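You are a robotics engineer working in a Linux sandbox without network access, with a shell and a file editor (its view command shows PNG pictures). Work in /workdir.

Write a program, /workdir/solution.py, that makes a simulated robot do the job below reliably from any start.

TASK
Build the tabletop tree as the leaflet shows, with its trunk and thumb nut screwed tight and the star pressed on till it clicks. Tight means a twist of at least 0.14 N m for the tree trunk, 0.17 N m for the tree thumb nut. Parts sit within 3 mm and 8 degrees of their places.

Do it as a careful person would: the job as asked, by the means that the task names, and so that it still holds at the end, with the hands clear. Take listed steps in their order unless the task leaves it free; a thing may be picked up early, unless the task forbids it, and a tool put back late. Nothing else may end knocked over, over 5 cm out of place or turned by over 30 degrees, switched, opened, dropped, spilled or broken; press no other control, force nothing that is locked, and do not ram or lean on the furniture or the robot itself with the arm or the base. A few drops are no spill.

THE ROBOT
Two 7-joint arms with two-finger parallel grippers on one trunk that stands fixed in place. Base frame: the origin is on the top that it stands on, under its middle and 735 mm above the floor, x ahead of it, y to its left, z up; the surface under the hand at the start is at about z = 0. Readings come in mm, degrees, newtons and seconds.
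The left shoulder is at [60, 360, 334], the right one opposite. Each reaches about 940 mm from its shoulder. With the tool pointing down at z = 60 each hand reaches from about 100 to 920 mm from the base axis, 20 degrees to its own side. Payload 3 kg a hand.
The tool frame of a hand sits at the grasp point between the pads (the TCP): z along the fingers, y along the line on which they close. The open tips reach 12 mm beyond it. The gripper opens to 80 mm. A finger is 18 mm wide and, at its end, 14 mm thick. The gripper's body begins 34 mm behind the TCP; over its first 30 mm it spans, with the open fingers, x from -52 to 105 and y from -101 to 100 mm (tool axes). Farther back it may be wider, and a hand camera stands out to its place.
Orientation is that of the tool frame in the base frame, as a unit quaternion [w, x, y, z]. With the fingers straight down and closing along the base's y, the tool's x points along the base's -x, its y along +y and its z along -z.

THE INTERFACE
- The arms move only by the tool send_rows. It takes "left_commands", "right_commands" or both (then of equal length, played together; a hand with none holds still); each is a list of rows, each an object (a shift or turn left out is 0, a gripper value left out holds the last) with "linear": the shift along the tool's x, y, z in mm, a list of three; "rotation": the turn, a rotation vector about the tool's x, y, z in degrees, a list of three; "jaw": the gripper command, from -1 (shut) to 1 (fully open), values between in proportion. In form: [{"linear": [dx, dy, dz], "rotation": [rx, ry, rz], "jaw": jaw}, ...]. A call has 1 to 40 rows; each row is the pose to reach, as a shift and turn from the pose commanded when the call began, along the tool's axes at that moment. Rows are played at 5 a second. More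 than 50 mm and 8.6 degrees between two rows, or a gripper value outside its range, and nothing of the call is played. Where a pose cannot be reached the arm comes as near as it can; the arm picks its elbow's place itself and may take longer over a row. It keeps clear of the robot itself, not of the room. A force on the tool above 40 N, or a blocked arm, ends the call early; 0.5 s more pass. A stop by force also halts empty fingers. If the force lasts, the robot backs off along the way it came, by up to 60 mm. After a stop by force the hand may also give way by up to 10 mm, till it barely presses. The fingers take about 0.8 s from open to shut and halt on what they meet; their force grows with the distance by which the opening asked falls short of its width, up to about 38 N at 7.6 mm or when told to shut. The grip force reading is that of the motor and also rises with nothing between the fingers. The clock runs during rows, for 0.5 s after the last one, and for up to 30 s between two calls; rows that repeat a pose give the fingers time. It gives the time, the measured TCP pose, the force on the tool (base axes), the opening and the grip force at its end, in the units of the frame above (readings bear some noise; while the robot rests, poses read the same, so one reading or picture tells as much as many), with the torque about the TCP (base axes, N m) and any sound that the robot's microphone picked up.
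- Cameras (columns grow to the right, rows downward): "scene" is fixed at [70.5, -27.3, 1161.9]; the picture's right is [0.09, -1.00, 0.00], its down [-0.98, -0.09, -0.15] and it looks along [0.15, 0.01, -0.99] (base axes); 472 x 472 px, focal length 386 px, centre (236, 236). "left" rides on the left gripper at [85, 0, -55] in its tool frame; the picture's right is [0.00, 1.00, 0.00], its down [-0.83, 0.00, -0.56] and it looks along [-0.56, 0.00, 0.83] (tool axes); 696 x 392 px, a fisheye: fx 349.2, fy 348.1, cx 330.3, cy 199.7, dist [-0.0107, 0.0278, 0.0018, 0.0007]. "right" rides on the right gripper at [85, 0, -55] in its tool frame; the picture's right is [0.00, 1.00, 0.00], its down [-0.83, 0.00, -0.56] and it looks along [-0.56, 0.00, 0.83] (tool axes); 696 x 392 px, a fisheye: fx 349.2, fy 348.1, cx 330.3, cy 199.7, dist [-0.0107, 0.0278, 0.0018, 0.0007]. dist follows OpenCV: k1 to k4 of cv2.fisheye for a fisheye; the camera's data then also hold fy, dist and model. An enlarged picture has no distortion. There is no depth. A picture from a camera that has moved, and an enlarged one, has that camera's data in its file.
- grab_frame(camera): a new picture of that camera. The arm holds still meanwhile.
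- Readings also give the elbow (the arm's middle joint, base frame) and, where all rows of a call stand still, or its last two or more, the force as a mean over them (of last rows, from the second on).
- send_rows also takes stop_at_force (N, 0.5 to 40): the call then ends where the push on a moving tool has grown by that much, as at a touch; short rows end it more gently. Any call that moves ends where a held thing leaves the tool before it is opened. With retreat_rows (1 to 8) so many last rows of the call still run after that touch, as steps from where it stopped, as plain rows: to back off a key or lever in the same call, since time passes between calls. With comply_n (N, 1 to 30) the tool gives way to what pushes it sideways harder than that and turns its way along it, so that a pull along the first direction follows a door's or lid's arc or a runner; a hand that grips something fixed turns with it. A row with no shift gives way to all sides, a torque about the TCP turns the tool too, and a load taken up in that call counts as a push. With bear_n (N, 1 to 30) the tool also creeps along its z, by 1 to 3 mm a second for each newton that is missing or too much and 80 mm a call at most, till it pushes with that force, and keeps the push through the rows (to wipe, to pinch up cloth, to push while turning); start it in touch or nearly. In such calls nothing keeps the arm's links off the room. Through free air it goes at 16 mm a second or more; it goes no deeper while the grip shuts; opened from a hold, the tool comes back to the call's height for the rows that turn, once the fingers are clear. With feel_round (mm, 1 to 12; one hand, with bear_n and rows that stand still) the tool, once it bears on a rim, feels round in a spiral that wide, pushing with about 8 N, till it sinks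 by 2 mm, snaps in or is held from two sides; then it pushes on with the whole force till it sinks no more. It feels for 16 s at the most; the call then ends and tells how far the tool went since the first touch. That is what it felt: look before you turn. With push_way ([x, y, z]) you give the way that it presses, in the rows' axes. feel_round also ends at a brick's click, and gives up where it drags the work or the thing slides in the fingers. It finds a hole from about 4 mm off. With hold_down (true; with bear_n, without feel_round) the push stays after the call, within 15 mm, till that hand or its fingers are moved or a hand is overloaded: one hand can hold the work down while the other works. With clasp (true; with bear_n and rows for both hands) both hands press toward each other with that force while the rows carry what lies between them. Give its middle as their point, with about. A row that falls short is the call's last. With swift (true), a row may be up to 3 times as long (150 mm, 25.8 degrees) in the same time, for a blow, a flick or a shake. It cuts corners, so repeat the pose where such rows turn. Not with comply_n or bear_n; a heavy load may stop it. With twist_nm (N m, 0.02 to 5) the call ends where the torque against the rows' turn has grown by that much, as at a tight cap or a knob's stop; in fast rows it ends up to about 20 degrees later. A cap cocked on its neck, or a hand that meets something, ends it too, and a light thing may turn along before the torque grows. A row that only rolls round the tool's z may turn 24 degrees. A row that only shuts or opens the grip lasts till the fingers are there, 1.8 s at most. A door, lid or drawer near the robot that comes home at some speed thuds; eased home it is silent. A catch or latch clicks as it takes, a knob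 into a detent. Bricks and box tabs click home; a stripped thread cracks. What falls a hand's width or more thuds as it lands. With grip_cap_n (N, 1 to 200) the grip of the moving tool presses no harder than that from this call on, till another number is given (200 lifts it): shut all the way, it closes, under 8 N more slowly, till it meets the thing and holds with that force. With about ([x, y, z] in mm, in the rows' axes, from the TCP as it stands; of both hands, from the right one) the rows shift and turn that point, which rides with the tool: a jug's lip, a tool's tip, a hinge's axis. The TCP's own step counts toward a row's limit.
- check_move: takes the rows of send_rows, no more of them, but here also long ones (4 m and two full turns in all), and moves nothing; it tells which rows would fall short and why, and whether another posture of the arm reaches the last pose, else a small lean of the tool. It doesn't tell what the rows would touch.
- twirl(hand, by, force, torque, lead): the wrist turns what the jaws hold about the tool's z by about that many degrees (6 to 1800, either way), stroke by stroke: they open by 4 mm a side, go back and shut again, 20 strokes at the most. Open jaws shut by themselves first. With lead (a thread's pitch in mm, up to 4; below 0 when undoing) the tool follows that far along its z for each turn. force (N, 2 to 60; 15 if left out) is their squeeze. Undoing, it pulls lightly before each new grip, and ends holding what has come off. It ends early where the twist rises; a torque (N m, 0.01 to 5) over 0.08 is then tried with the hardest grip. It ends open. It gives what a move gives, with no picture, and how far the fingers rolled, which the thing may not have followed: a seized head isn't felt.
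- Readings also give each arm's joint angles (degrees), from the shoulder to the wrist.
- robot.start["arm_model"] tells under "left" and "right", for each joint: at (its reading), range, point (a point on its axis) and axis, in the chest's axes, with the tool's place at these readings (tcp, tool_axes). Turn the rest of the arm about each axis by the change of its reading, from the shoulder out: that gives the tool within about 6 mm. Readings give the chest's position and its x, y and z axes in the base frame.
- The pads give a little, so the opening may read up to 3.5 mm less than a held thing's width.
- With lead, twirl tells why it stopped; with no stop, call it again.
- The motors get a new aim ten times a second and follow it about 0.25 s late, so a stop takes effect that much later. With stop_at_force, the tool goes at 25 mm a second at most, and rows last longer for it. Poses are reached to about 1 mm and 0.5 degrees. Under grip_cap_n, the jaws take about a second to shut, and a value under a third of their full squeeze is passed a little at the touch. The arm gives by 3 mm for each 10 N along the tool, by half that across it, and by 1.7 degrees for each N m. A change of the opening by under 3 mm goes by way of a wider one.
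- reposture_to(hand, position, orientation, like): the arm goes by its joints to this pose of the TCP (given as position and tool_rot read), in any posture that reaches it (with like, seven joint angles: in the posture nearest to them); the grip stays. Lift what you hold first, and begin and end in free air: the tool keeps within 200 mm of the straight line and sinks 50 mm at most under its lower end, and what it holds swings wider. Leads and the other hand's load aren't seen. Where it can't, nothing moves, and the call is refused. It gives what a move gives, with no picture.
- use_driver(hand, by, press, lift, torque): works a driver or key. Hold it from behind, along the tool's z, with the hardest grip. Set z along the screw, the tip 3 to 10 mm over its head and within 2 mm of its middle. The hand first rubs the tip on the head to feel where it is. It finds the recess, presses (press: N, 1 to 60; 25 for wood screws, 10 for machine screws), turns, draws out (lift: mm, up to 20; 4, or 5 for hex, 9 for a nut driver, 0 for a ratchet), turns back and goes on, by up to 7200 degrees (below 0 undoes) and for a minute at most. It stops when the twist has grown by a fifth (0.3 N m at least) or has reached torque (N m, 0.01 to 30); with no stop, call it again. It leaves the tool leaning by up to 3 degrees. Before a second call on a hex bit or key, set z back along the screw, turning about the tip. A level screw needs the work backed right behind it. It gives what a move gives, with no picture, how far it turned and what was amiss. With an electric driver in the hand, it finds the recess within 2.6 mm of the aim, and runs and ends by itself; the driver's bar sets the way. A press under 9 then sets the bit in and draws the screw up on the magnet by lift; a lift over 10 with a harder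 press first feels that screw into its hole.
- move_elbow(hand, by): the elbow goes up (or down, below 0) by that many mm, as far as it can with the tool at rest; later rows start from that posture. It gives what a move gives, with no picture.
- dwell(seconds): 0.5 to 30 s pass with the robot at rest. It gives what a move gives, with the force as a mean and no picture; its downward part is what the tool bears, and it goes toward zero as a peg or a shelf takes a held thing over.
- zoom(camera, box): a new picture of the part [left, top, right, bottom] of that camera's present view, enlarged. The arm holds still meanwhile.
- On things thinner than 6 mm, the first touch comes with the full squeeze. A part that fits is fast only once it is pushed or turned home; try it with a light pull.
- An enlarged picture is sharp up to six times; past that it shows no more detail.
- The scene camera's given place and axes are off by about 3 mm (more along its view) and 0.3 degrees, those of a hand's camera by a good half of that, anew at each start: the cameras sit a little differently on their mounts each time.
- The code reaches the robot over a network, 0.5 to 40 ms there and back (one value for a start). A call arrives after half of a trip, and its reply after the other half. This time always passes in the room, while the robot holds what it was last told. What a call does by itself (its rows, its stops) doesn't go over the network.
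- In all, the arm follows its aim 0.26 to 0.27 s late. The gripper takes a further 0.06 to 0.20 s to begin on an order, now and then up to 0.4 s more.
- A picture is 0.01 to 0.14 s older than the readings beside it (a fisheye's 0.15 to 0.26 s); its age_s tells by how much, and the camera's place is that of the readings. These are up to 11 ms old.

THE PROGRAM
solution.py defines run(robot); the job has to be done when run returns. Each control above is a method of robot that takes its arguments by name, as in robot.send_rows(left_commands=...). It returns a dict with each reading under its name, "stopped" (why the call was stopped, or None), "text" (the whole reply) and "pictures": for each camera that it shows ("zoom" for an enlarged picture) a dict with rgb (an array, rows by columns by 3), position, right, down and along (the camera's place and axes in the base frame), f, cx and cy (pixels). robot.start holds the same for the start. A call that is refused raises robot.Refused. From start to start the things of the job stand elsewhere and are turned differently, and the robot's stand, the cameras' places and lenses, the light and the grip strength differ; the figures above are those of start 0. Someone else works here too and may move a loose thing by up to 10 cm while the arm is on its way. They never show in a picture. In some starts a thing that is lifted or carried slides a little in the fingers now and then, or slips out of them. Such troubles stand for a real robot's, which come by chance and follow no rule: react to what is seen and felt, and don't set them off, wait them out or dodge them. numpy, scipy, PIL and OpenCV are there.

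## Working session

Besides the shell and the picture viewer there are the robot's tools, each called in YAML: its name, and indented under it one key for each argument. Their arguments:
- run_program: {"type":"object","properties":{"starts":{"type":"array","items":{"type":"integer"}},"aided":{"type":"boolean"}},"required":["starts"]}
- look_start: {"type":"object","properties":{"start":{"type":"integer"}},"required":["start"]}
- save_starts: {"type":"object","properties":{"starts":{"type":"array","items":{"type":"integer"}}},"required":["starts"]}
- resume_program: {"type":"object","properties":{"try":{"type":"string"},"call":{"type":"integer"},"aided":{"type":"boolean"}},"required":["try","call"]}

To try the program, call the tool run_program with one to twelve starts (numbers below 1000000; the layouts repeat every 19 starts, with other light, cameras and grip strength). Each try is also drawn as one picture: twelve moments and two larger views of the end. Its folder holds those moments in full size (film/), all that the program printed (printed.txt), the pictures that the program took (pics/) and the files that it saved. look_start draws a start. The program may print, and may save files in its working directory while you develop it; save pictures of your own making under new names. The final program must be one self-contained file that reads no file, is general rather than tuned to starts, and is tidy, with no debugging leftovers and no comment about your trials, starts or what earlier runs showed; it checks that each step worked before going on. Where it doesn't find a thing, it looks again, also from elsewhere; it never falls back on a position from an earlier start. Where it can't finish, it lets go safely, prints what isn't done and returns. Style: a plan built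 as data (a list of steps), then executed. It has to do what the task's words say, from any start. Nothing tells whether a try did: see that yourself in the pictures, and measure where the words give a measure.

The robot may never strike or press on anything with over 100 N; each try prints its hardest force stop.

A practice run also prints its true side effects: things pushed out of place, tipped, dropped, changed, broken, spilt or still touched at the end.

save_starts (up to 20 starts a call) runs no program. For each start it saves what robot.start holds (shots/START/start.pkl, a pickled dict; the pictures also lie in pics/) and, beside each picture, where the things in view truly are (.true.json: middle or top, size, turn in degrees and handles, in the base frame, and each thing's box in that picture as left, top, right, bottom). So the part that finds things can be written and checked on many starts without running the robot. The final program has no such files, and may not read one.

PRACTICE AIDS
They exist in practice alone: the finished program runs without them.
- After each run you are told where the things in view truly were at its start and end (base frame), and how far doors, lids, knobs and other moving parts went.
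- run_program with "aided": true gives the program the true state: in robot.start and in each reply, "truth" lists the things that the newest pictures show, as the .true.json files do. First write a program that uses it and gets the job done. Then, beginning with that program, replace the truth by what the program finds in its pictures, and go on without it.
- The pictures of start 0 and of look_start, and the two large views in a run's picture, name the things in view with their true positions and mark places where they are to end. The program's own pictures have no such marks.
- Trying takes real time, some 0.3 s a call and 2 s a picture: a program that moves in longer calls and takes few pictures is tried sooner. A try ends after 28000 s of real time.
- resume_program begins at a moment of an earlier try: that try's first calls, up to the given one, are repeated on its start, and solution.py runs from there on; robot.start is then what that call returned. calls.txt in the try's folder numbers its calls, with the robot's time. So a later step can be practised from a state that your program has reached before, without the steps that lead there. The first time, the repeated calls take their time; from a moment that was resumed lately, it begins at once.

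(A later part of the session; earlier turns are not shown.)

```bash
cd /workdir && cat src/e_plan.py src/a_geometry.py src/b_shapes.py
```

```text
# ---------------------------------------------------------------- the parts and how they can be held

UPRIGHT, ON_SIDE, UPSIDE_DOWN = np.eye(4), turn(x=90), turn(x=180)
HALF_TURNS, ALL_TURNS = [UPRIGHT, turn(z=180)], [turn(z=yaw) for yaw in range(0, 360, 15)]


@dataclass(eq=False)
class Hold:
    """The tool's pose in a part's frame, the width between the pads, and how much it is disliked."""
    tool: np.ndarray
    width: float
    cost: float = 0.0

    @property
    def opening(self):
        return min(80, self.width + 14)


@dataclass(eq=False)
class Part(Thing):
    twins: list = None  # the turns that leave it looking the same
    holds: list = None
    seat: np.ndarray = None  # its pose on the finished tree
    mouth: float = 0.0  # the height in it at which its hole begins
    fall: float = 0.0  # how far it may be left to slide down the rod
    screwed: bool = False
    placed: bool = False

    def __post_init__(self):
        self.holds = [hold for hold in self.holds if HAND.distance(apply(inv(hold.tool), self.shape.skin)) > 3]


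def holds(pinches, pitches, liked=0, roll=0):
    """Holds with the pads' middle at (x, y, z, width, cost), closing along y or along y rolled about x."""
    return [Hold(shift(x, y, z) @ turn(x=roll) @ pointing(0, pitch) @ shift(z=-PAD), width,
                 cost + abs(wrap(pitch - liked)) / 25)
            for x, y, z, width, cost in pinches for pitch in pitches]


def round_part(name, colour, shape, level, fall=0):
    """A ring that goes on the rod. If it has far to go, the hand leans to let the rod pass."""
    width, _, height = np.ptp(shape.corners, axis=0)
    liked, grips = 36 if fall else 0, []
    for pitch in (0, 12, 24, 36, -15, -30):
        lowest = 1.6 + (12 - PAD) * np.cos(np.radians(pitch)) + 9 * abs(np.sin(np.radians(pitch)))
        grips += holds([(max(0, pitch) / 15, 0, max(lowest, 0.6 * height), width, 0)], [pitch], liked)
    grips += holds([(-4, 0, 0.6 * height, width, 0), (0, 0, height / 2, width, 1)], (-50, -60, -90), liked)
    ways = [UPRIGHT, shift(z=height) @ UPSIDE_DOWN]
    rests = resting(shape, UPRIGHT, ON_SIDE)
    if shape is COLLAR:
        grips += holds([(0, 0, 6, width, 3)], (150, 180, 210), 180)
        ways, rests = [UPRIGHT], rests + resting(shape, UPSIDE_DOWN)
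    return Part(shape, None, name, colour, rests, [way @ spin for way in ways for spin in ALL_TURNS], grips,
                shift(z=level), fall=fall, screwed=not fall)


def bough(size, colour, length, level):
    shape = bough_shape(length, colour == "dark")
    offsets = [x for x in (21, 27, 33, 39, 45, 52, 59) if x <= length / 2 - 15]
    grips = holds([(-x, 0, 14.5, 14, x / 30) for x in offsets], (0, -10, -20, -30), -10)
    grips += holds([(side * x, 0, 14.5, 14, 1 + x / 30) for x in offsets[:4] for side in (-1, 1)], (15, 30), 15)
    grips += holds([(x, 0, 11.5, 14, 4) for x in (-26, 26)], (150, 180, 210), 180)
    ends = [side * x for side in (-1, 1) for x in {13, min(40, length / 2 - 29.5)}]
    for roll in (90, -90):
        grips += holds([(x, 4.5 * np.sign(-roll), 13, 26, 4) for x in ends], (-20, 0, 15, 30), 0, roll)
    return Part(shape, None, f"{size} {colour} bough", colour, resting(shape, UPRIGHT, ON_SIDE, UPSIDE_DOWN), HALF_TURNS,
                grips, shift(z=level) @ turn(z=90 * (colour == "dark")), mouth=13 * (colour == "pale"))


def trunk():
    grips = holds([(0, 0, TRUNK_TOP - 16.5, 6, 0)], [0]) + holds([(0, 0, TRUNK_TOP - 30, 6, 2)], (-60, -75))
    return Part(TRUNK, None, "trunk", "wood", resting(TRUNK, UPRIGHT, turn(x=-93.5)), ALL_TURNS, grips,
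                shift(z=BASE_TOP), screwed=True)


def star():
    grips = holds([(0, 0, 31, 12, 0)], (0, 15, 30, -15, -30)) + holds([(0, 0, 31, 12, 2)], (60, -60))
    across = holds([(x, 0, 35, 57, 4) for x in (-6, 6)], (-60, -90, -120, 60, 90, 120))
    grips += [Hold(turn(z=90) @ hold.tool, hold.width, hold.cost) for hold in across]
    return Part(STAR, None, "star", "gold", [shift(z=8)] + resting(STAR, ON_SIDE), HALF_TURNS, grips,
                shift(z=BASE_TOP + TRUNK_TOP - 12) @ turn(z=90))


# ---------------------------------------------------------------- reach and clearance

ROW_SHIFT, ROW_TURN = 45, 8


class Reach:
    """Where an arm's elbow and wrist go, with the elbow up, and how near its joints come to their stops."""

    def __init__(self, model, chest):
        points, tcp = np.array(model["point"]), np.array(model["tcp"])
        self.shoulder = points[1] + chest
        self.upper, self.fore = norm(points[3] - points[1]), norm(points[4] - points[3])
        self.back = (tcp - points[5]) @ model["tool_axes"][2]
        self.aside = norm(np.cross(tcp - points[5], model["tool_axes"][2]))
        self.kink = np.arccos(abs(unit(points[4] - points[3]) @ model["axis"][4]))
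        self.side = np.sign(self.shoulder[1])
        self.rolls = np.sort(np.array(model["range"][6]) * self.side)

    def solve(self, poses):
        """For many poses: the strain (inf out of reach), the wrist's roll, and points along the arm."""
        ahead = poses[:, :3, 2]
        wrist = flange = poses[:, :3, 3] - self.back * ahead
        for _ in range(8):
            span, way = norm(wrist - self.shoulder), unit(wrist - self.shoulder)
            hinge = unit(np.cross((0, 0, 1), way))
            bend = np.arccos(np.clip((span ** 2 + self.fore ** 2 - self.upper ** 2) / (2 * span * self.fore), -1, 1))
            link, fore = (way * np.cos(a)[:, None] + np.cross(hinge, way) * np.sin(a)[:, None]
                          for a in (bend, bend + self.kink))
            out = unit(np.cross(ahead, np.cross(fore, ahead) + 0.5 * hinge))
            wrist = flange - self.aside * out
        axis = np.cross(out, ahead)
        flex = np.degrees(np.arctan2((fore * out).sum(1), (fore * ahead).sum(1)))
        roll = np.degrees(np.arctan2(-(poses[:, :3, 1] * out).sum(1), -(poses[:, :3, 0] * out).sum(1)))
        roll = self.rolls.mean() + wrap(roll - self.rolls.mean())
        room = np.array([(span - 240) / 55, (self.upper + self.fore - 12 - span) / 50, (flex + 20) / 25, (165 - flex) / 20,
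                         (axis * hinge).sum(1) / 0.5, (roll - self.rolls[0] - 14) / 20, (self.rolls[1] - 14 - roll) / 20])
        sound = (room > 0).all(0)
        elbow = wrist - self.fore * link
        balls = [flange + 30 * ahead, flange - 30 * ahead, wrist + 30 * axis, wrist - 30 * axis]
        balls += [wrist + (elbow - wrist) * share for share in np.linspace(0, 1, 6)]
        return np.where(sound, (2 * (1 - room).clip(0) ** 2).sum(0), np.inf), roll, np.stack(balls, 1)

    def polar(self, pose, roll):
        """A pose as its bearing and distance from the shoulder, its height, its roll (near the given one) and swing."""
        x, y, _ = origin(pose) - self.shoulder
        bearing, tipped = np.degrees(np.arctan2(y, x)), pose @ inv(pointing(0, 0))
        yaw = 2 * np.degrees(np.arctan2(*Rotation.from_matrix(tipped[:3, :3]).as_quat()[2:]))
        return np.r_[bearing, np.hypot(x, y), pose[2, 3], roll + wrap(yaw - bearing - roll),
                     untwist(turn(z=-yaw) @ tipped)[3:5]]

    def route(self, start, roll, goal):
        """Poses a row apart that lead round the shoulder to the goal, within the wrist's range."""
        def poses(count):
            return np.array([shift(*self.shoulder[:2], z) @ turn(z=bearing) @ shift(distance) @ turn(z=spin) @ turn(*swing)
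                             @ pointing(0, 0) for bearing, distance, z, spin, *swing in np.linspace(*ends, count + 1)])

        ends = self.polar(start, roll), self.polar(goal, self.solve(goal[None])[1][0])
        rough = poses(20)
        return poses(int(20 * max(rows_between(a, b) for a, b in zip(rough, rough[1:]))) + 1)


def rows_between(start, goal, step=ROW_SHIFT):
    change = untwist(inv(start) @ goal)
    return max(norm(change[:3]) / step, norm(change[3:]) / ROW_TURN)


class Space:
    """What an arm that comes from above has to keep clear of, as maps of heights for several berths."""
    BERTHS, COSTS, ARM = (3, 6, 11, 18), (2.5, 1.2, 0.5), 60

    def __init__(self, things, floor):
        beyond = (floor.points(0)[..., :2] > floor.high + (60, 0)).any(-1)
        ground, tops = (np.kron(heights, np.ones((2, 2))).astype(np.float32) for heights in (
            floor.heights, np.select([beyond, floor.heights == CLUTTER_TOP], [2000, CLUTTER_TOP], -99)))
        for thing in things:
            points = apply(thing.pose, np.vstack([thing.shape.skin, thing.shape.edges[:, 0]]))
            np.maximum.at(tops.reshape(-1), self.cells(*points.T[:2]), points[:, 2])
        tops = cv2.morphologyEx(tops, cv2.MORPH_CLOSE, np.ones((5, 5)))

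        def roof(berth, least):
            size = 2 * round(berth / 2) + 1
            grown = cv2.dilate(tops, cv2.getStructuringElement(cv2.MORPH_ELLIPSE, (size, size)))
            return np.maximum(grown + 0.7 * berth, ground + least)

        self.hand = [roof(berth, 4) for berth in self.BERTHS]
        self.tips = [roof(berth - 1.4, 1) for berth in self.BERTHS]
        self.arm = [roof(self.ARM, self.ARM)]
        self.air = [np.maximum(self.hand[-1] + 10, CLUTTER_TOP)]

    @staticmethod
    def cells(x, y):
        rows, columns = 2 * np.array(Floor.CELLS)
        x, y = (((v - corner) / 2 + 1).astype(np.int32) for v, corner in zip((x, y), Floor.CORNER.tolist()))
        return x.clip(0, rows - 1) * columns + y.clip(0, columns - 1)

    def under(self, roofs, x, y, z):
        """For each roof, how far each row of points has to be raised to clear it."""
        cells = self.cells(x, y)
        return np.array([(roof.take(cells) - z).max(-1) for roof in roofs])

    def lifts(self, roofs, poses, shape):
        poses = poses.astype(np.float32)
        return self.under(roofs, *(poses[:, :3, :3] @ shape.skin.T.astype(np.float32) + poses[:, :3, 3:]).swapaxes(0, 1))

    def hand_lifts(self, tools, openings):
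        apart = np.tile(np.eye(4), (len(tools), 1, 1))
        apart[:, 1, 3] = np.asarray(openings) / 2
        return np.max([self.lifts(self.hand, tools, HAND)] +
                      [self.lifts(self.tips, tools @ side @ apart, FINGER) for side in HALF_TURNS], 0)

    def headroom(self, arm, tools):
        """How far each tool pose has to be raised for the arm to move sideways freely."""
        riders = [(HAND, UPRIGHT), *((FINGER, side @ shift(y=y)) for side in HALF_TURNS for y in (5, 20, 40))]
        riders += [(thing.shape, thing.pose) for thing in arm.riders(UPRIGHT)[1:]]
        lifts = [self.lifts(self.air, tools @ pose, shape) for shape, pose in riders]
        return np.max(lifts + [self.under(self.arm, *arm.reach.solve(tools)[2].transpose(2, 0, 1))], 0)[0].clip(0)

    def rate(self, reach, tools, openings, slack=0.0, rises=(0, 80, 200)):
        """The cost of coming down to each tool pose, and how far above it, up to slack, the hand has to stop."""
        costs, shorts = np.where(tools[:, 2, 2] < -0.45, 0.0, np.inf), np.zeros(len(tools))
        solved = [reach.solve(shift(z=rise) @ tools) for rise in rises]
        costs += np.max([strain for strain, _, _ in solved], 0)
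        fine = np.isfinite(costs)
        lifts = self.hand_lifts(tools[fine], np.broadcast_to(openings, len(tools))[fine])
        short = np.maximum(lifts[0], self.under(self.arm, *solved[0][2][fine].transpose(2, 0, 1))[0]).clip(0)
        costs[fine] += np.where(short > slack, np.inf, np.minimum(short, 2) + short / 25 + self.COSTS @ (lifts[1:] > short))
        shorts[fine] = short
        return costs, shorts


@dataclass
class Way:
    """An arm and its hold on a part, the part's pose among its twins, and how far above that the hand stops."""
    cost: float
    arm: object
    hold: Hold
    pose: np.ndarray = None
    short: float = 0.0
    before: object = None

    @property
    def tool(self):
        return shift(z=self.short) @ self.pose @ self.hold.tool


def ways(before, space, pose, twins, slack=2.5):
    """Goes on from earlier ways, each with its arm and hold, to a pose of the part. The cheapest comes first."""
    poses, found = pose @ np.array(twins), []
    for arm in dict.fromkeys(way.arm for way in before):
        own = [way for way in before if way.arm is arm]
        tools = (poses @ np.array([way.hold.tool for way in own])[:, None]).reshape(-1, 4, 4)
        openings = np.repeat([way.hold.opening for way in own], len(poses))
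        costs, shorts = (v.reshape(len(own), -1) for v in space.rate(arm.reach, tools, openings, slack))
        found += [Way(way.cost + costs[i, best], arm, way.hold, poses[best], shorts[i, best], way)
                  for i, (way, best) in enumerate(zip(own, costs.argmin(1)))]
    return sorted((way for way in found if np.isfinite(way.cost)), key=lambda way: way.cost)


def least(found):
    return found[0].cost if found else np.inf


"""Builds the tabletop tree with two arms, from the pictures of the hand cameras.

Lengths are in mm, angles in degrees, poses are 4 x 4 matrices in the base frame.
"""
import collections
import contextlib
import functools
from dataclasses import dataclass, field

import cv2
import numpy as np
from scipy.spatial import ConvexHull
from scipy.spatial.transform import Rotation

# ---------------------------------------------------------------- poses


def make_pose(axes, place):
    pose = np.eye(4)
    pose[:3, :3], pose[:3, 3] = axes, place
    return pose


def shift(x=0.0, y=0.0, z=0.0):
    return make_pose(np.eye(3), (x, y, z))


def twist(step):
    """The pose of a shift and a rotation vector, given as six numbers."""
    return make_pose(cv2.Rodrigues(np.radians(np.array(step[3:], float)))[0], step[:3])


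def untwist(pose):
    return np.r_[pose[:3, 3], Rotation.from_matrix(pose[:3, :3]).as_rotvec(degrees=True)]


def turn(x=0.0, y=0.0, z=0.0):
    return twist([0, 0, 0, x, y, z])


def inv(pose):
    return make_pose(pose[:3, :3].T, -pose[:3, :3].T @ pose[:3, 3])


def apply(pose, points):
    return np.asarray(points, float) @ pose[:3, :3].T + pose[:3, 3]


def origin(pose):
    return pose[:3, 3].copy()


def heading(pose):
    return np.degrees(np.arctan2(pose[1, 0], pose[0, 0]))


def lean(pose):
    return np.degrees(np.arccos(np.clip(pose[2, 2], -1, 1)))


def wrap(angle, period=360):
    return (angle + period / 2) % period - period / 2


def norm(vectors):
    return np.sqrt(np.einsum("...i,...i", vectors, vectors))


def unit(vectors):
    return vectors / (norm(vectors)[..., None] + 1e-12)


def pointing(yaw, pitch):
    """Fingers down, the camera behind them as seen along yaw. Pitch raises the camera."""
    return turn(z=yaw) @ turn(y=180 + pitch)


# ---------------------------------------------------------------- shapes


def line(start, end, spacing):
    """Samples of a straight edge, each a point and a direction."""
    start, end = np.array(start, float), np.array(end, float)
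    count = max(1, round(norm(end - start) / spacing))
    points = start + np.outer((np.arange(count) + 0.5) / count, end - start)
    return np.stack([points, np.tile(unit(end - start), (count, 1))], 1)


def ring(radius, z, count=48):
    """Samples of a round edge about the z axis."""
    angle = np.arange(count) * 2 * np.pi / count
    cos, sin = np.cos(angle), np.sin(angle)
    return np.stack([np.c_[radius * cos, radius * sin, 0 * cos + z], np.c_[-sin, cos, 0 * cos]], 1)


def drum(radius, low, high):
    return np.vstack([ring(radius, z, 16)[:, 0] for z in (low, high)])


def box(xs, ys, zs):
    return np.stack(np.meshgrid(xs, ys, zs), -1).reshape(-1, 3).astype(float)


def slab(profile, half):
    """The corners of a profile in x and z that is drawn out along y."""
    return np.array([(x, y, z) for x, z in profile for y in (-half, half)], float)


def slab_edges(profile, half, spacing):
    edges = []
    for (x0, z0), (x1, z1) in zip(profile, profile[1:] + profile[:1]):
        edges += [line((x0, y, z0), (x1, y, z1), spacing) for y in (-half, half)]
        edges.append(line((x0, -half, z0), (x0, half, z0), spacing))
    return edges


def surface(corners, spacing):
    """Points spread over a convex solid."""
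    points = []
    for a, b, c in corners[ConvexHull(corners).simplices]:
        count = int(max(norm(b - a), norm(c - a), norm(c - b)) / spacing * 2) + 1
        u, v = np.array(np.triu_indices(count + 1)) / count
        points.append(a + np.outer(u, b - a) + np.outer(1 - v, c - a))
    points = np.vstack([corners, *points])
    return points[np.unique(np.round(points / spacing), axis=0, return_index=True)[1]]


class Shape:
    """Convex solids, the edges that show in a picture, and barrels whose sides show too.

    A dark shape is known to be darker than what lies around it.
    """

    def __init__(self, solids, edges=(), barrels=(), dark=False, spacing=4.0):
        self.planes = [np.unique(ConvexHull(s).equations.round(5), axis=0) for s in solids]
        self.edges = np.vstack([np.zeros((0, 2, 3)), *edges])
        points = np.vstack([*solids, self.edges[:, 0]])
        self.corners = points[ConvexHull(points).vertices]
        self.skin = np.vstack([surface(s, spacing) for s in solids])
        self.middle = (self.corners.min(0) + self.corners.max(0)) / 2
        self.radius = norm(self.corners - self.middle).max()
        self.barrels, self.dark = barrels, dark

    def outline(self, eye):
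        """The edge samples that are seen from eye."""
        edges = [self.edges]
        for ends, count in self.barrels:
            if norm(eye[:2]) > 2 * ends[0][0]:
                for side in (-1, 1):
                    angle = np.arctan2(eye[1], eye[0]) + side * np.arccos(ends[0][0] / norm(eye[:2]))
                    start, end = [(r * np.cos(angle), r * np.sin(angle), z) for r, z in ends[::side]]
                    edges.append(line(start, end, (ends[1][1] - ends[0][1]) / count))
        edges = np.vstack(edges)
        return edges[~self.hides(edges[:, 0], eye, -0.3)]

    def distance(self, points):
        """A lower bound of the distance from the shape to the nearest of some points, 30 mm at most."""
        points = points[((points > self.corners.min(0) - 30) & (points < self.corners.max(0) + 30)).all(1)]
        return min((planes[:, :3] @ points.T + planes[:, 3:]).max(0).min(initial=30) for planes in self.planes)

    def hides(self, points, eye, margin):
        """Which points lie behind the shape, grown by margin, as seen from eye."""
        hidden = np.zeros(len(points), bool)
        if (norm(np.cross(unit(points - eye), self.middle - eye)) > self.radius + 5).all():
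            return hidden
        for planes in self.planes:
            near = points @ planes[:, :3].T + planes[:, 3] - margin
            far = planes[:, :3] @ eye + planes[:, 3] - margin
            share = near / (near - far + 1e-12)
            enter = np.where(near > 0, np.where(far > 0, 2, share), 0).max(1)
            leave = np.where((near <= 0) & (far > 0), share, 1).min(1)
            hidden |= enter < leave
        return hidden


def turned_shape(low, high, *rings):
    """A round part whose side runs from low to high, with further rings; each is a radius and a height."""
    edges = [ring(radius, z) for radius, z in (low, high, *rings)]
    return Shape([np.vstack([ring(*end, 16)[:, 0] for end in (low, high)])], edges, [((low, high), 8)])


def bough_shape(length, notch_up):
    slope = [(length / 2, 0), (length / 2, 3.2), (length / 2 - 26, 26)]
    if notch_up:
        half, web = slope + [(9.4, 26), (7.4, 24), (7.4, 13)], (0, 13)
    else:
        half, web = [(7.4, 13), (7.4, 2), (9.4, 0)] + slope, (13, 26)
    profile = half + [(-x, z) for x, z in reversed(half)]
    wings = [slab([(side * x, z) for x, z in half + [(7.4, 2 * web[0])]], 7) for side in (-1, 1)]
    edges = slab_edges(profile, 7, 3) + [ring(3.5, z, 24) for z in web]
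    return Shape(wings + [box((-12, 12), (-7, 7), web)], edges)


def star_shape():
    angles, radii = np.radians(np.arange(10) * 36), np.tile([29.6, 13.3], 5)
    profile = list(zip(radii * np.sin(angles), 26 + radii * np.cos(angles)))
    rays = [slab([(0, 26), profile[i - 1], profile[i], profile[i + 1]], 5.9) for i in range(0, 10, 2)]
    return Shape(rays + [drum(5.5, 0, 16)], slab_edges(profile, 5.9, 2) + [ring(5.5, 0, 16)])


def rod_shape(low, top, count, *solids):
    """A 6 mm rod with a chamfered tip."""
    edges = [ring(1.9, top, 24), ring(2.9, top - 1.5, 32)]
    return [drum(2.9, low, top - 1.5), *solids], edges, [(((2.9, low), (2.9, top - 1.5)), count)]


def trunk_shape():
    solids, edges, barrels = rod_shape(FOOT_TOP, TRUNK_TOP, 70, drum(13.9, 0, FOOT_TOP))
    edges += [ring(13.9, 0), ring(13.9, FOOT_TOP)]
    return Shape(solids, edges, barrels + [(((13.9, 0), (13.9, FOOT_TOP)), 12)], spacing=3)


BASE_TOP, STUD_TOP, FOOT_TOP, TRUNK_TOP = 26, 10, 26, 197
BASE = Shape([drum(75, 0, BASE_TOP)], [ring(75, BASE_TOP, 120), ring(75, 0, 120)], dark=True, spacing=6)
STUD = Shape(*rod_shape(0, STUD_TOP, 16))
ROD_TIP = Shape(*rod_shape(TRUNK_TOP - 50, TRUNK_TOP, 40))
TRUNK, STAR = trunk_shape(), star_shape()
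COLLAR = turned_shape((27, 0), (25, 20), (15.2, 0), (15.2, 20))
BEAD = turned_shape((12, 0.8), (12, 13.2), (4.3, 0), (4.3, 14), (3.5, 0.8), (3.5, 13.2))
NUT = turned_shape((12.2, 0.6), (12.2, 9.4), (11.85, 0), (11.85, 10), (4.05, 0), (4.05, 10))
LEAFLET = Shape([slab([(0, 0), (193, 265), (205, 0)], 210)],
                [line((0, -210, 0), (0, 210, 0), 5)] + [line((0, y, 0), (193, y, 265), 5) for y in (-210, 210)],
                spacing=10)

PAD_EDGES = np.array([
    [(8.9, 1.5, 8.8), (8.9, 8.5, 8.85)], [(8.9, 9.25, 8), (8.9, 9.35, -5.4)],
    [(-8.6, 1, -6.1), (-8.6, 7, -6.25)], [(8.9, 14.05, 7.6), (8.9, 14.1, -2.9)],
    [(8.15, 8.2, -6.2), (-7.85, 8.2, -6.2)], [(-8.6, 8.25, -7.7), (-8.6, 12.05, -15.2)]])
PAD = 2.5  # the middle of a pad along the tool's z
HAND = Shape([
    np.vstack([box((-19, 19), (-102, 102), [-34]), box((-32, 32), (-102, 102), [-100])]),
    box((-52.5, -20), (-17, 17), (-44.5, -90)),
    slab([(25, -89), (68, -72), (68, -92), (25, -110)], 10),
    slab([(68, -72), (78, -59), (88, -52.5), (97, -49), (104.5, -60), (95, -92), (68, -92)], 16),
    drum(46, -100, -160), box((-22, 22), (-100, 100), (-125, -160))], spacing=6)
FINGER_SOLIDS = [box((-9, 9), (0, 14.5), (-7, 12)),
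                 np.vstack([box((-9, 9), (7.5, 16), [-7]), box((-10.5, 10.5), (14, 27), (-24, -36))])]
FINGER = Shape(FINGER_SOLIDS, spacing=3)
COLUMN = Shape([drum(95, 0, 410)], spacing=8)


def both_fingers(items, gap):
    return [(item + (0, gap / 2, 0)) * (1, side, 1) for item in items for side in (-1, 1)]


@functools.lru_cache(None)
def fingers(gap):
    return Shape(both_fingers(FINGER_SOLIDS, gap), spacing=30)


OPEN_PADS = Shape([drum(1, 0, 1)], [line(*edge, 0.5) for edge in both_fingers(PAD_EDGES, 80)])
```

```bash
cd /workdir; cat build.py devlog.py tmp/ed.py tmp/L.sh tw.py
```

```text
"""python3 build.py [final | key=value ...]  (script=FILE, state=FILE, stop=N)"""
import sys,glob
src=''.join(open(f).read() for f in sorted(glob.glob('/workdir/src/[a-z]_*.py')))
if sys.argv[1:]!=['final']:
    cfg=dict(a.split('=',1) for a in sys.argv[1:])
    if 'script' in cfg: cfg['script']=open(cfg['script']).read()
    if 'stop' in cfg: cfg['stop']=int(cfg['stop'])
    src+="\n\n_run = run\ndef run(robot):\n    import sys; sys.path.insert(0,'/workdir'); import devlog\n    devlog.main(globals(),robot,%r)\n"%cfg
compile(src,'solution.py','exec'); open('/workdir/solution.py','w').write(src); print(len(src.split('\n')),'lines')
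"""dev instrumentation: logs calls, truth errors, saves states for resume, replay records"""
import numpy as np, pickle, time, os, json, traceback, functools, sys
np.set_printoptions(precision=1,suppress=True,linewidth=200)
class Abort(BaseException): pass
class Proxy:
    def __init__(s,robot,log):
        s.r=robot; s.start=robot.start; s.Refused=robot.Refused; s.n=0; s.log=log; s.truth=robot.start.get('truth') or []; s.t=robot.start.get('t'); s.hook=None
        s.rec=open('rec.pkl','wb'); pickle.dump(robot.start,s.rec)
    def __getattr__(s,name):
        def f(**k):
            if os.path.exists('/workdir/tmp/abort') or os.path.exists('/workdir/tmp/abort%d'%os.getpid()): raise Abort()
            if s.hook: s.hook(name,k)
            s.n+=1
            try: r=getattr(s.r,name)(**k)
            except s.Refused as e:
                s.log('  #%d %s REFUSED %s'%(s.n,name,e)); pickle.dump((name,k,str(e)),s.rec); raise
            pickle.dump((name,k,{a:b for a,b in r.items() if a!='pictures'}),s.rec); s.rec.flush()
            if name=='zoom': s.truth=r.get('truth') or []
            s.t=r.get('t',s.t)
            h=k.get('hand') or ('left' if 'left_commands' in k else 'right' if 'right_commands' in k else None)
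            ex=' | '.join(l for l in r['text'].split('\n') if not l.startswith(('left_','right_','chest','t:','left ','right ')) or 'out of reach' in l)
            o=' '.join('%s=%s'%(a[:5],b) for a,b in k.items() if not a.endswith('commands') and a not in('hand','push_way','position','orientation','like','hold_down'))
            if name in('dwell',): s.log('  #%d dwell'%s.n); return r
            ex=ex.replace('the force on the tool changed by as much as was asked','FORCE').replace("; the commanded pose now lies on the row's line, as far along as the tool got",'').replace('stopped in row','ST')
            if h and h+'_position' in r:
                s.log('  #%d %s %s n%d %s p%s F%s Tz%.2f gap%.1f q%s %s'%(s.n,name[:5],h[0],len(k.get(h+'_commands',())),o or '',r[h+'_position'],r[h+'_wrist_force'],r[h+'_ft_torque'][2],r[h+'_finger_gap'],np.round(r[h+'_joint angles'][3:]).astype(int).tolist(),ex[:260]))
            else: s.log('  #%d %s %s %s'%(s.n,name,o,ex[:200] if name!='zoom' else ''))
            return r
        return f
def snapshot(job):
    return dict(parts=[(p.pose,p.placed) for p in job.parts],base=job.base.pose,fix=[(a.camera.fix,a.camera.wood) for a in job.arms],floor=job.floor and vars(job.floor),leaf=job.fixtures[2].pose if len(job.fixtures)>2 else None)
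def restore(G,job,S):
    for p,(pose,pl) in zip(job.parts,S['parts']): p.pose,p.placed=pose,pl
    job.base.pose=S['base']
    for a,(f,w) in zip(job.arms,S['fix']): a.camera.fix,a.camera.wood=f,w
    job.floor=G['Floor'].__new__(G['Floor']); vars(job.floor).update(S['floor']); job.fixtures.append(G['Thing'](G['LEAFLET'],S['leaf']))
def instrument(G,P,log,cfg={}):
    Job,World,Arm=G['Job'],G['World'],G['Arm']; origin,heading,lean,inv,untwist=(G[k] for k in('origin','heading','lean','inv','untwist'))
    def terr(name,mid,pose):
        T=[t for t in P.truth if t['name'].endswith(name)]
        if not T: return 'no truth'
        t=min(T,key=lambda t:np.linalg.norm(mid-t['centre']))
        return 'err %s yaw %.1f tilt %.1f/%s'%(mid-t['centre'],G['wrap'](heading(pose)-t['yaw'],180),lean(pose),t['tilt'])+(' tyaw %s'%t['yaw'] if name=='base' else '')
    def show(t): return '%s None'%t.name if t.pose is None else '%s %s y%.1f %s'%(t.name,t.middle,heading(t.pose),terr(t.name,t.middle,t.pose))
    def way(w): return None if w is None else '%s c%.1f hold%s w%.0f at%s short%.0f'%(w.arm.side,w.cost,untwist(w.hold.tool@inv(G['pointing'](0,0))),w.hold.width,origin(w.pose),w.short)
    def wrapm(C,name,after=None,before=None):
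        if not hasattr(C,name): return
        f=getattr(C,name)
        @functools.wraps(f)
        def g(s,*a,**k):
            c=time.process_time()
            if before: before(s,*a,**k)
            try: r=f(s,*a,**k)
            except G['Trouble'] as e:
                log('%s TROUBLE %s'%(name,e)); raise
            if after: log('%s [cpu %.1f] %s'%(name,time.process_time()-c,after(s,r,*a,**k)))
            return r
        setattr(C,name,g)
    like=G['likeness']; last=[]
    def likeness(*a): r=like(*a); last.append(round(float(r),2)); return r
    G['likeness']=likeness
    agr=G['agreement']; lasta=[]
    def agreement(*a): r=agr(*a); lasta.append(round(float(r),2)); return r
    G['agreement']=agreement
    wrapm(Arm,'calibrate',lambda s,r:'%s %s %s %s'%(s.side,r,untwist(s.camera.fix),lasta[-1]))
    wrapm(World,'look_for',lambda s,r,*a:' | '.join('%s %s'%(t.name,'None' if t.pose is None else np.round(t.middle)) for t in [s.base]+s.parts if not getattr(t,'placed',0)))
    wrapm(World,'sight',lambda s,r,arm,part,*a:show(part)+' like %s'%last[-3:])
    wrapm(World,'sight_tip',lambda s,r,*a:show(s.base)+' agr %s'%lasta[-2:]+' trunk '+terr('trunk',s.base.middle+[0,0,111.5],s.base.pose))
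    prev=[None]
    def held(s,r,arm):
        t=arm.riders(arm.pose)[1]; return 'change %s %s agr %s'%(untwist(inv(prev[0])@arm.hold.tool),terr(arm.part.name,t.middle,t.pose),lasta[-2:])
    wrapm(World,'sight_held',held,lambda s,arm:prev.__setitem__(0,arm.hold.tool))
    wrapm(World,'find_on_rod',lambda s,r,part,*a:'%s %s miss %s like %s'%(r,show(part),untwist(inv(s.seat(part))@part.pose) if part.pose is not None else None,last[-2:]))
    wrapm(Job,'improve',lambda s,r,part:'%s: take %s / put %s'%(part.name,way(r[0]),way(r[1])))
    wrapm(Job,'take',lambda s,r,part,*a:part.name)
    wrapm(Job,'enter',lambda s,r,arm,part:'%s peck %s'%(way(r),origin(r.pose)-origin(s.seat(part))))
    wrapm(Job,'twist',lambda s,r,*a:'%.3f'%r)
    wrapm(Job,'hand_over',lambda s,r,*a:'')
    def step(s,action,part,*a):
        i=s.parts.index(part); log('STEP %d %s (after call %d)'%(i,part.name,P.n)); pickle.dump(snapshot(s),open('state%d.pkl'%i,'wb'))
        if i==cfg.get('stop'): raise Abort()
    wrapm(Job,'carry_out',lambda s,r,*a:str(r),step)
def main(G,robot,cfg):
    os.makedirs('/workdir/tmp/live',exist_ok=True)
    f=open('log.txt','w'); live=open('/workdir/tmp/live/%d_%d.txt'%(time.time()%100000,os.getpid()),'w'); t0=time.time(); P=None
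    def log(m):
        for o in (f,live): o.write('%4.0f %5.0f %s\n'%(time.time()-t0,P.t if P else 0,m)); o.flush()
    P=Proxy(robot,log); instrument(G,P,log,cfg)
    G['print']=lambda *a:(log('PRINT '+' '.join(map(str,a))),print(*a))
    try:
        if cfg.get('script'):
            D=dict(G); D.update(P=P,log=log,cfg=cfg,restore=restore,G=G); exec(cfg['script'],D)
        elif cfg.get('state'):
            plan=G['make_plan'](); job=G['Job'](P,[s[1] for s in plan])
            restore(G,job,pickle.load(open(cfg['state'],'rb')))
            for st in plan:
                if not st[1].placed and not job.carry_out(*st): break
            job.withdraw()
        else: G['_run'](P)
    except Abort: log('ABORT')
    except Exception: log(traceback.format_exc()); print(traceback.format_exc()[-600:])
    log('END')

def sub(f,a,b):
    f='/workdir/src/'+[x for x in __import__('os').listdir('/workdir/src') if x.startswith(f) and x.endswith('.py')][0]
    s=open(f).read(); assert s.count(a)==1,(f,a,s.count(a)); open(f,'w').write(s.replace(a,b))
def between(f,a,b,new):
    f='/workdir/src/'+[x for x in __import__('os').listdir('/workdir/src') if x.startswith(f) and x.endswith('.py')][0]
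    s=open(f).read(); i=s.index(a); j=s.index(b,i) if b else len(s); open(f,'w').write(s[:i]+new+s[j:])
#!/bin/bash
# L.sh run from to [width]: call lines without zoom/dwell
awk -v a=$2 -v b=$3 '{ if ($3 ~ /^#/) { n=substr($3,2)+0 } } n>=a && n<=b' /workdir/runs/$1/log.txt | grep -v -e zoom -e dwell | cut -c12- | sed -e 's/send_ //' -e 's/  */ /g' -e 's/, /,/g' -e 's/stop_=/s/' -e 's/ (\(left\|right\) hand)//' -e 's/the torque against.*/TWIST/' -e 's/ q\[[^]]*,\([-0-9]*\)\]/ j\1/' | cut -c1-${4:-130}
exec(open('/workdir/tv.py').read().replace('[a-e]','[a-z]'))
st=pickle.load(open('shots/0/start.pkl','rb'))
class Rb: start=st
def world(s):
    plan=make_plan(); J=Job(Rb(),[p[1] for p in plan]); P,base,leaf,F=layout(s)
    for a,b in zip(J.parts,P): a.pose=b.pose
    J.base.pose=base.pose; J.fixtures.append(leaf); J.floor=F
    return J
def recs(d):
    f=open(d+'/rec.pkl','rb'); st=pickle.load(f); R=[]
    try:
        while 1: R.append(pickle.load(f))
    except EOFError: return st,R
class Run:
    def __init__(s,d,state=None):
        s.d=d; s.st,s.R=recs(d); s.C=camsof(s.st)
        S=s.S=pickle.load(open(sorted(glob.glob(d+'/state*.pkl'),key=os.path.getmtime)[-1] if state is None else f'{d}/state{state}.pkl','rb'))
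        for h,(f,w) in zip(('left','right'),S['fix']): s.C[h].fix,s.C[h].wood=f,w
        s.pic=dict(zip([i for i,r in enumerate(s.R,1) if r[0]=='zoom'],sorted(glob.glob(d+'/pics/*_zoom.png'),key=lambda f:int(os.path.basename(f).split('_')[0]))))
    def view(s,i):
        v=View(loadpic(s.pic[i]),s.C[s.R[i-1][1]['camera']]); v.truth={t['name']:t for t in s.R[i-1][2].get('truth') or []}; return v
```

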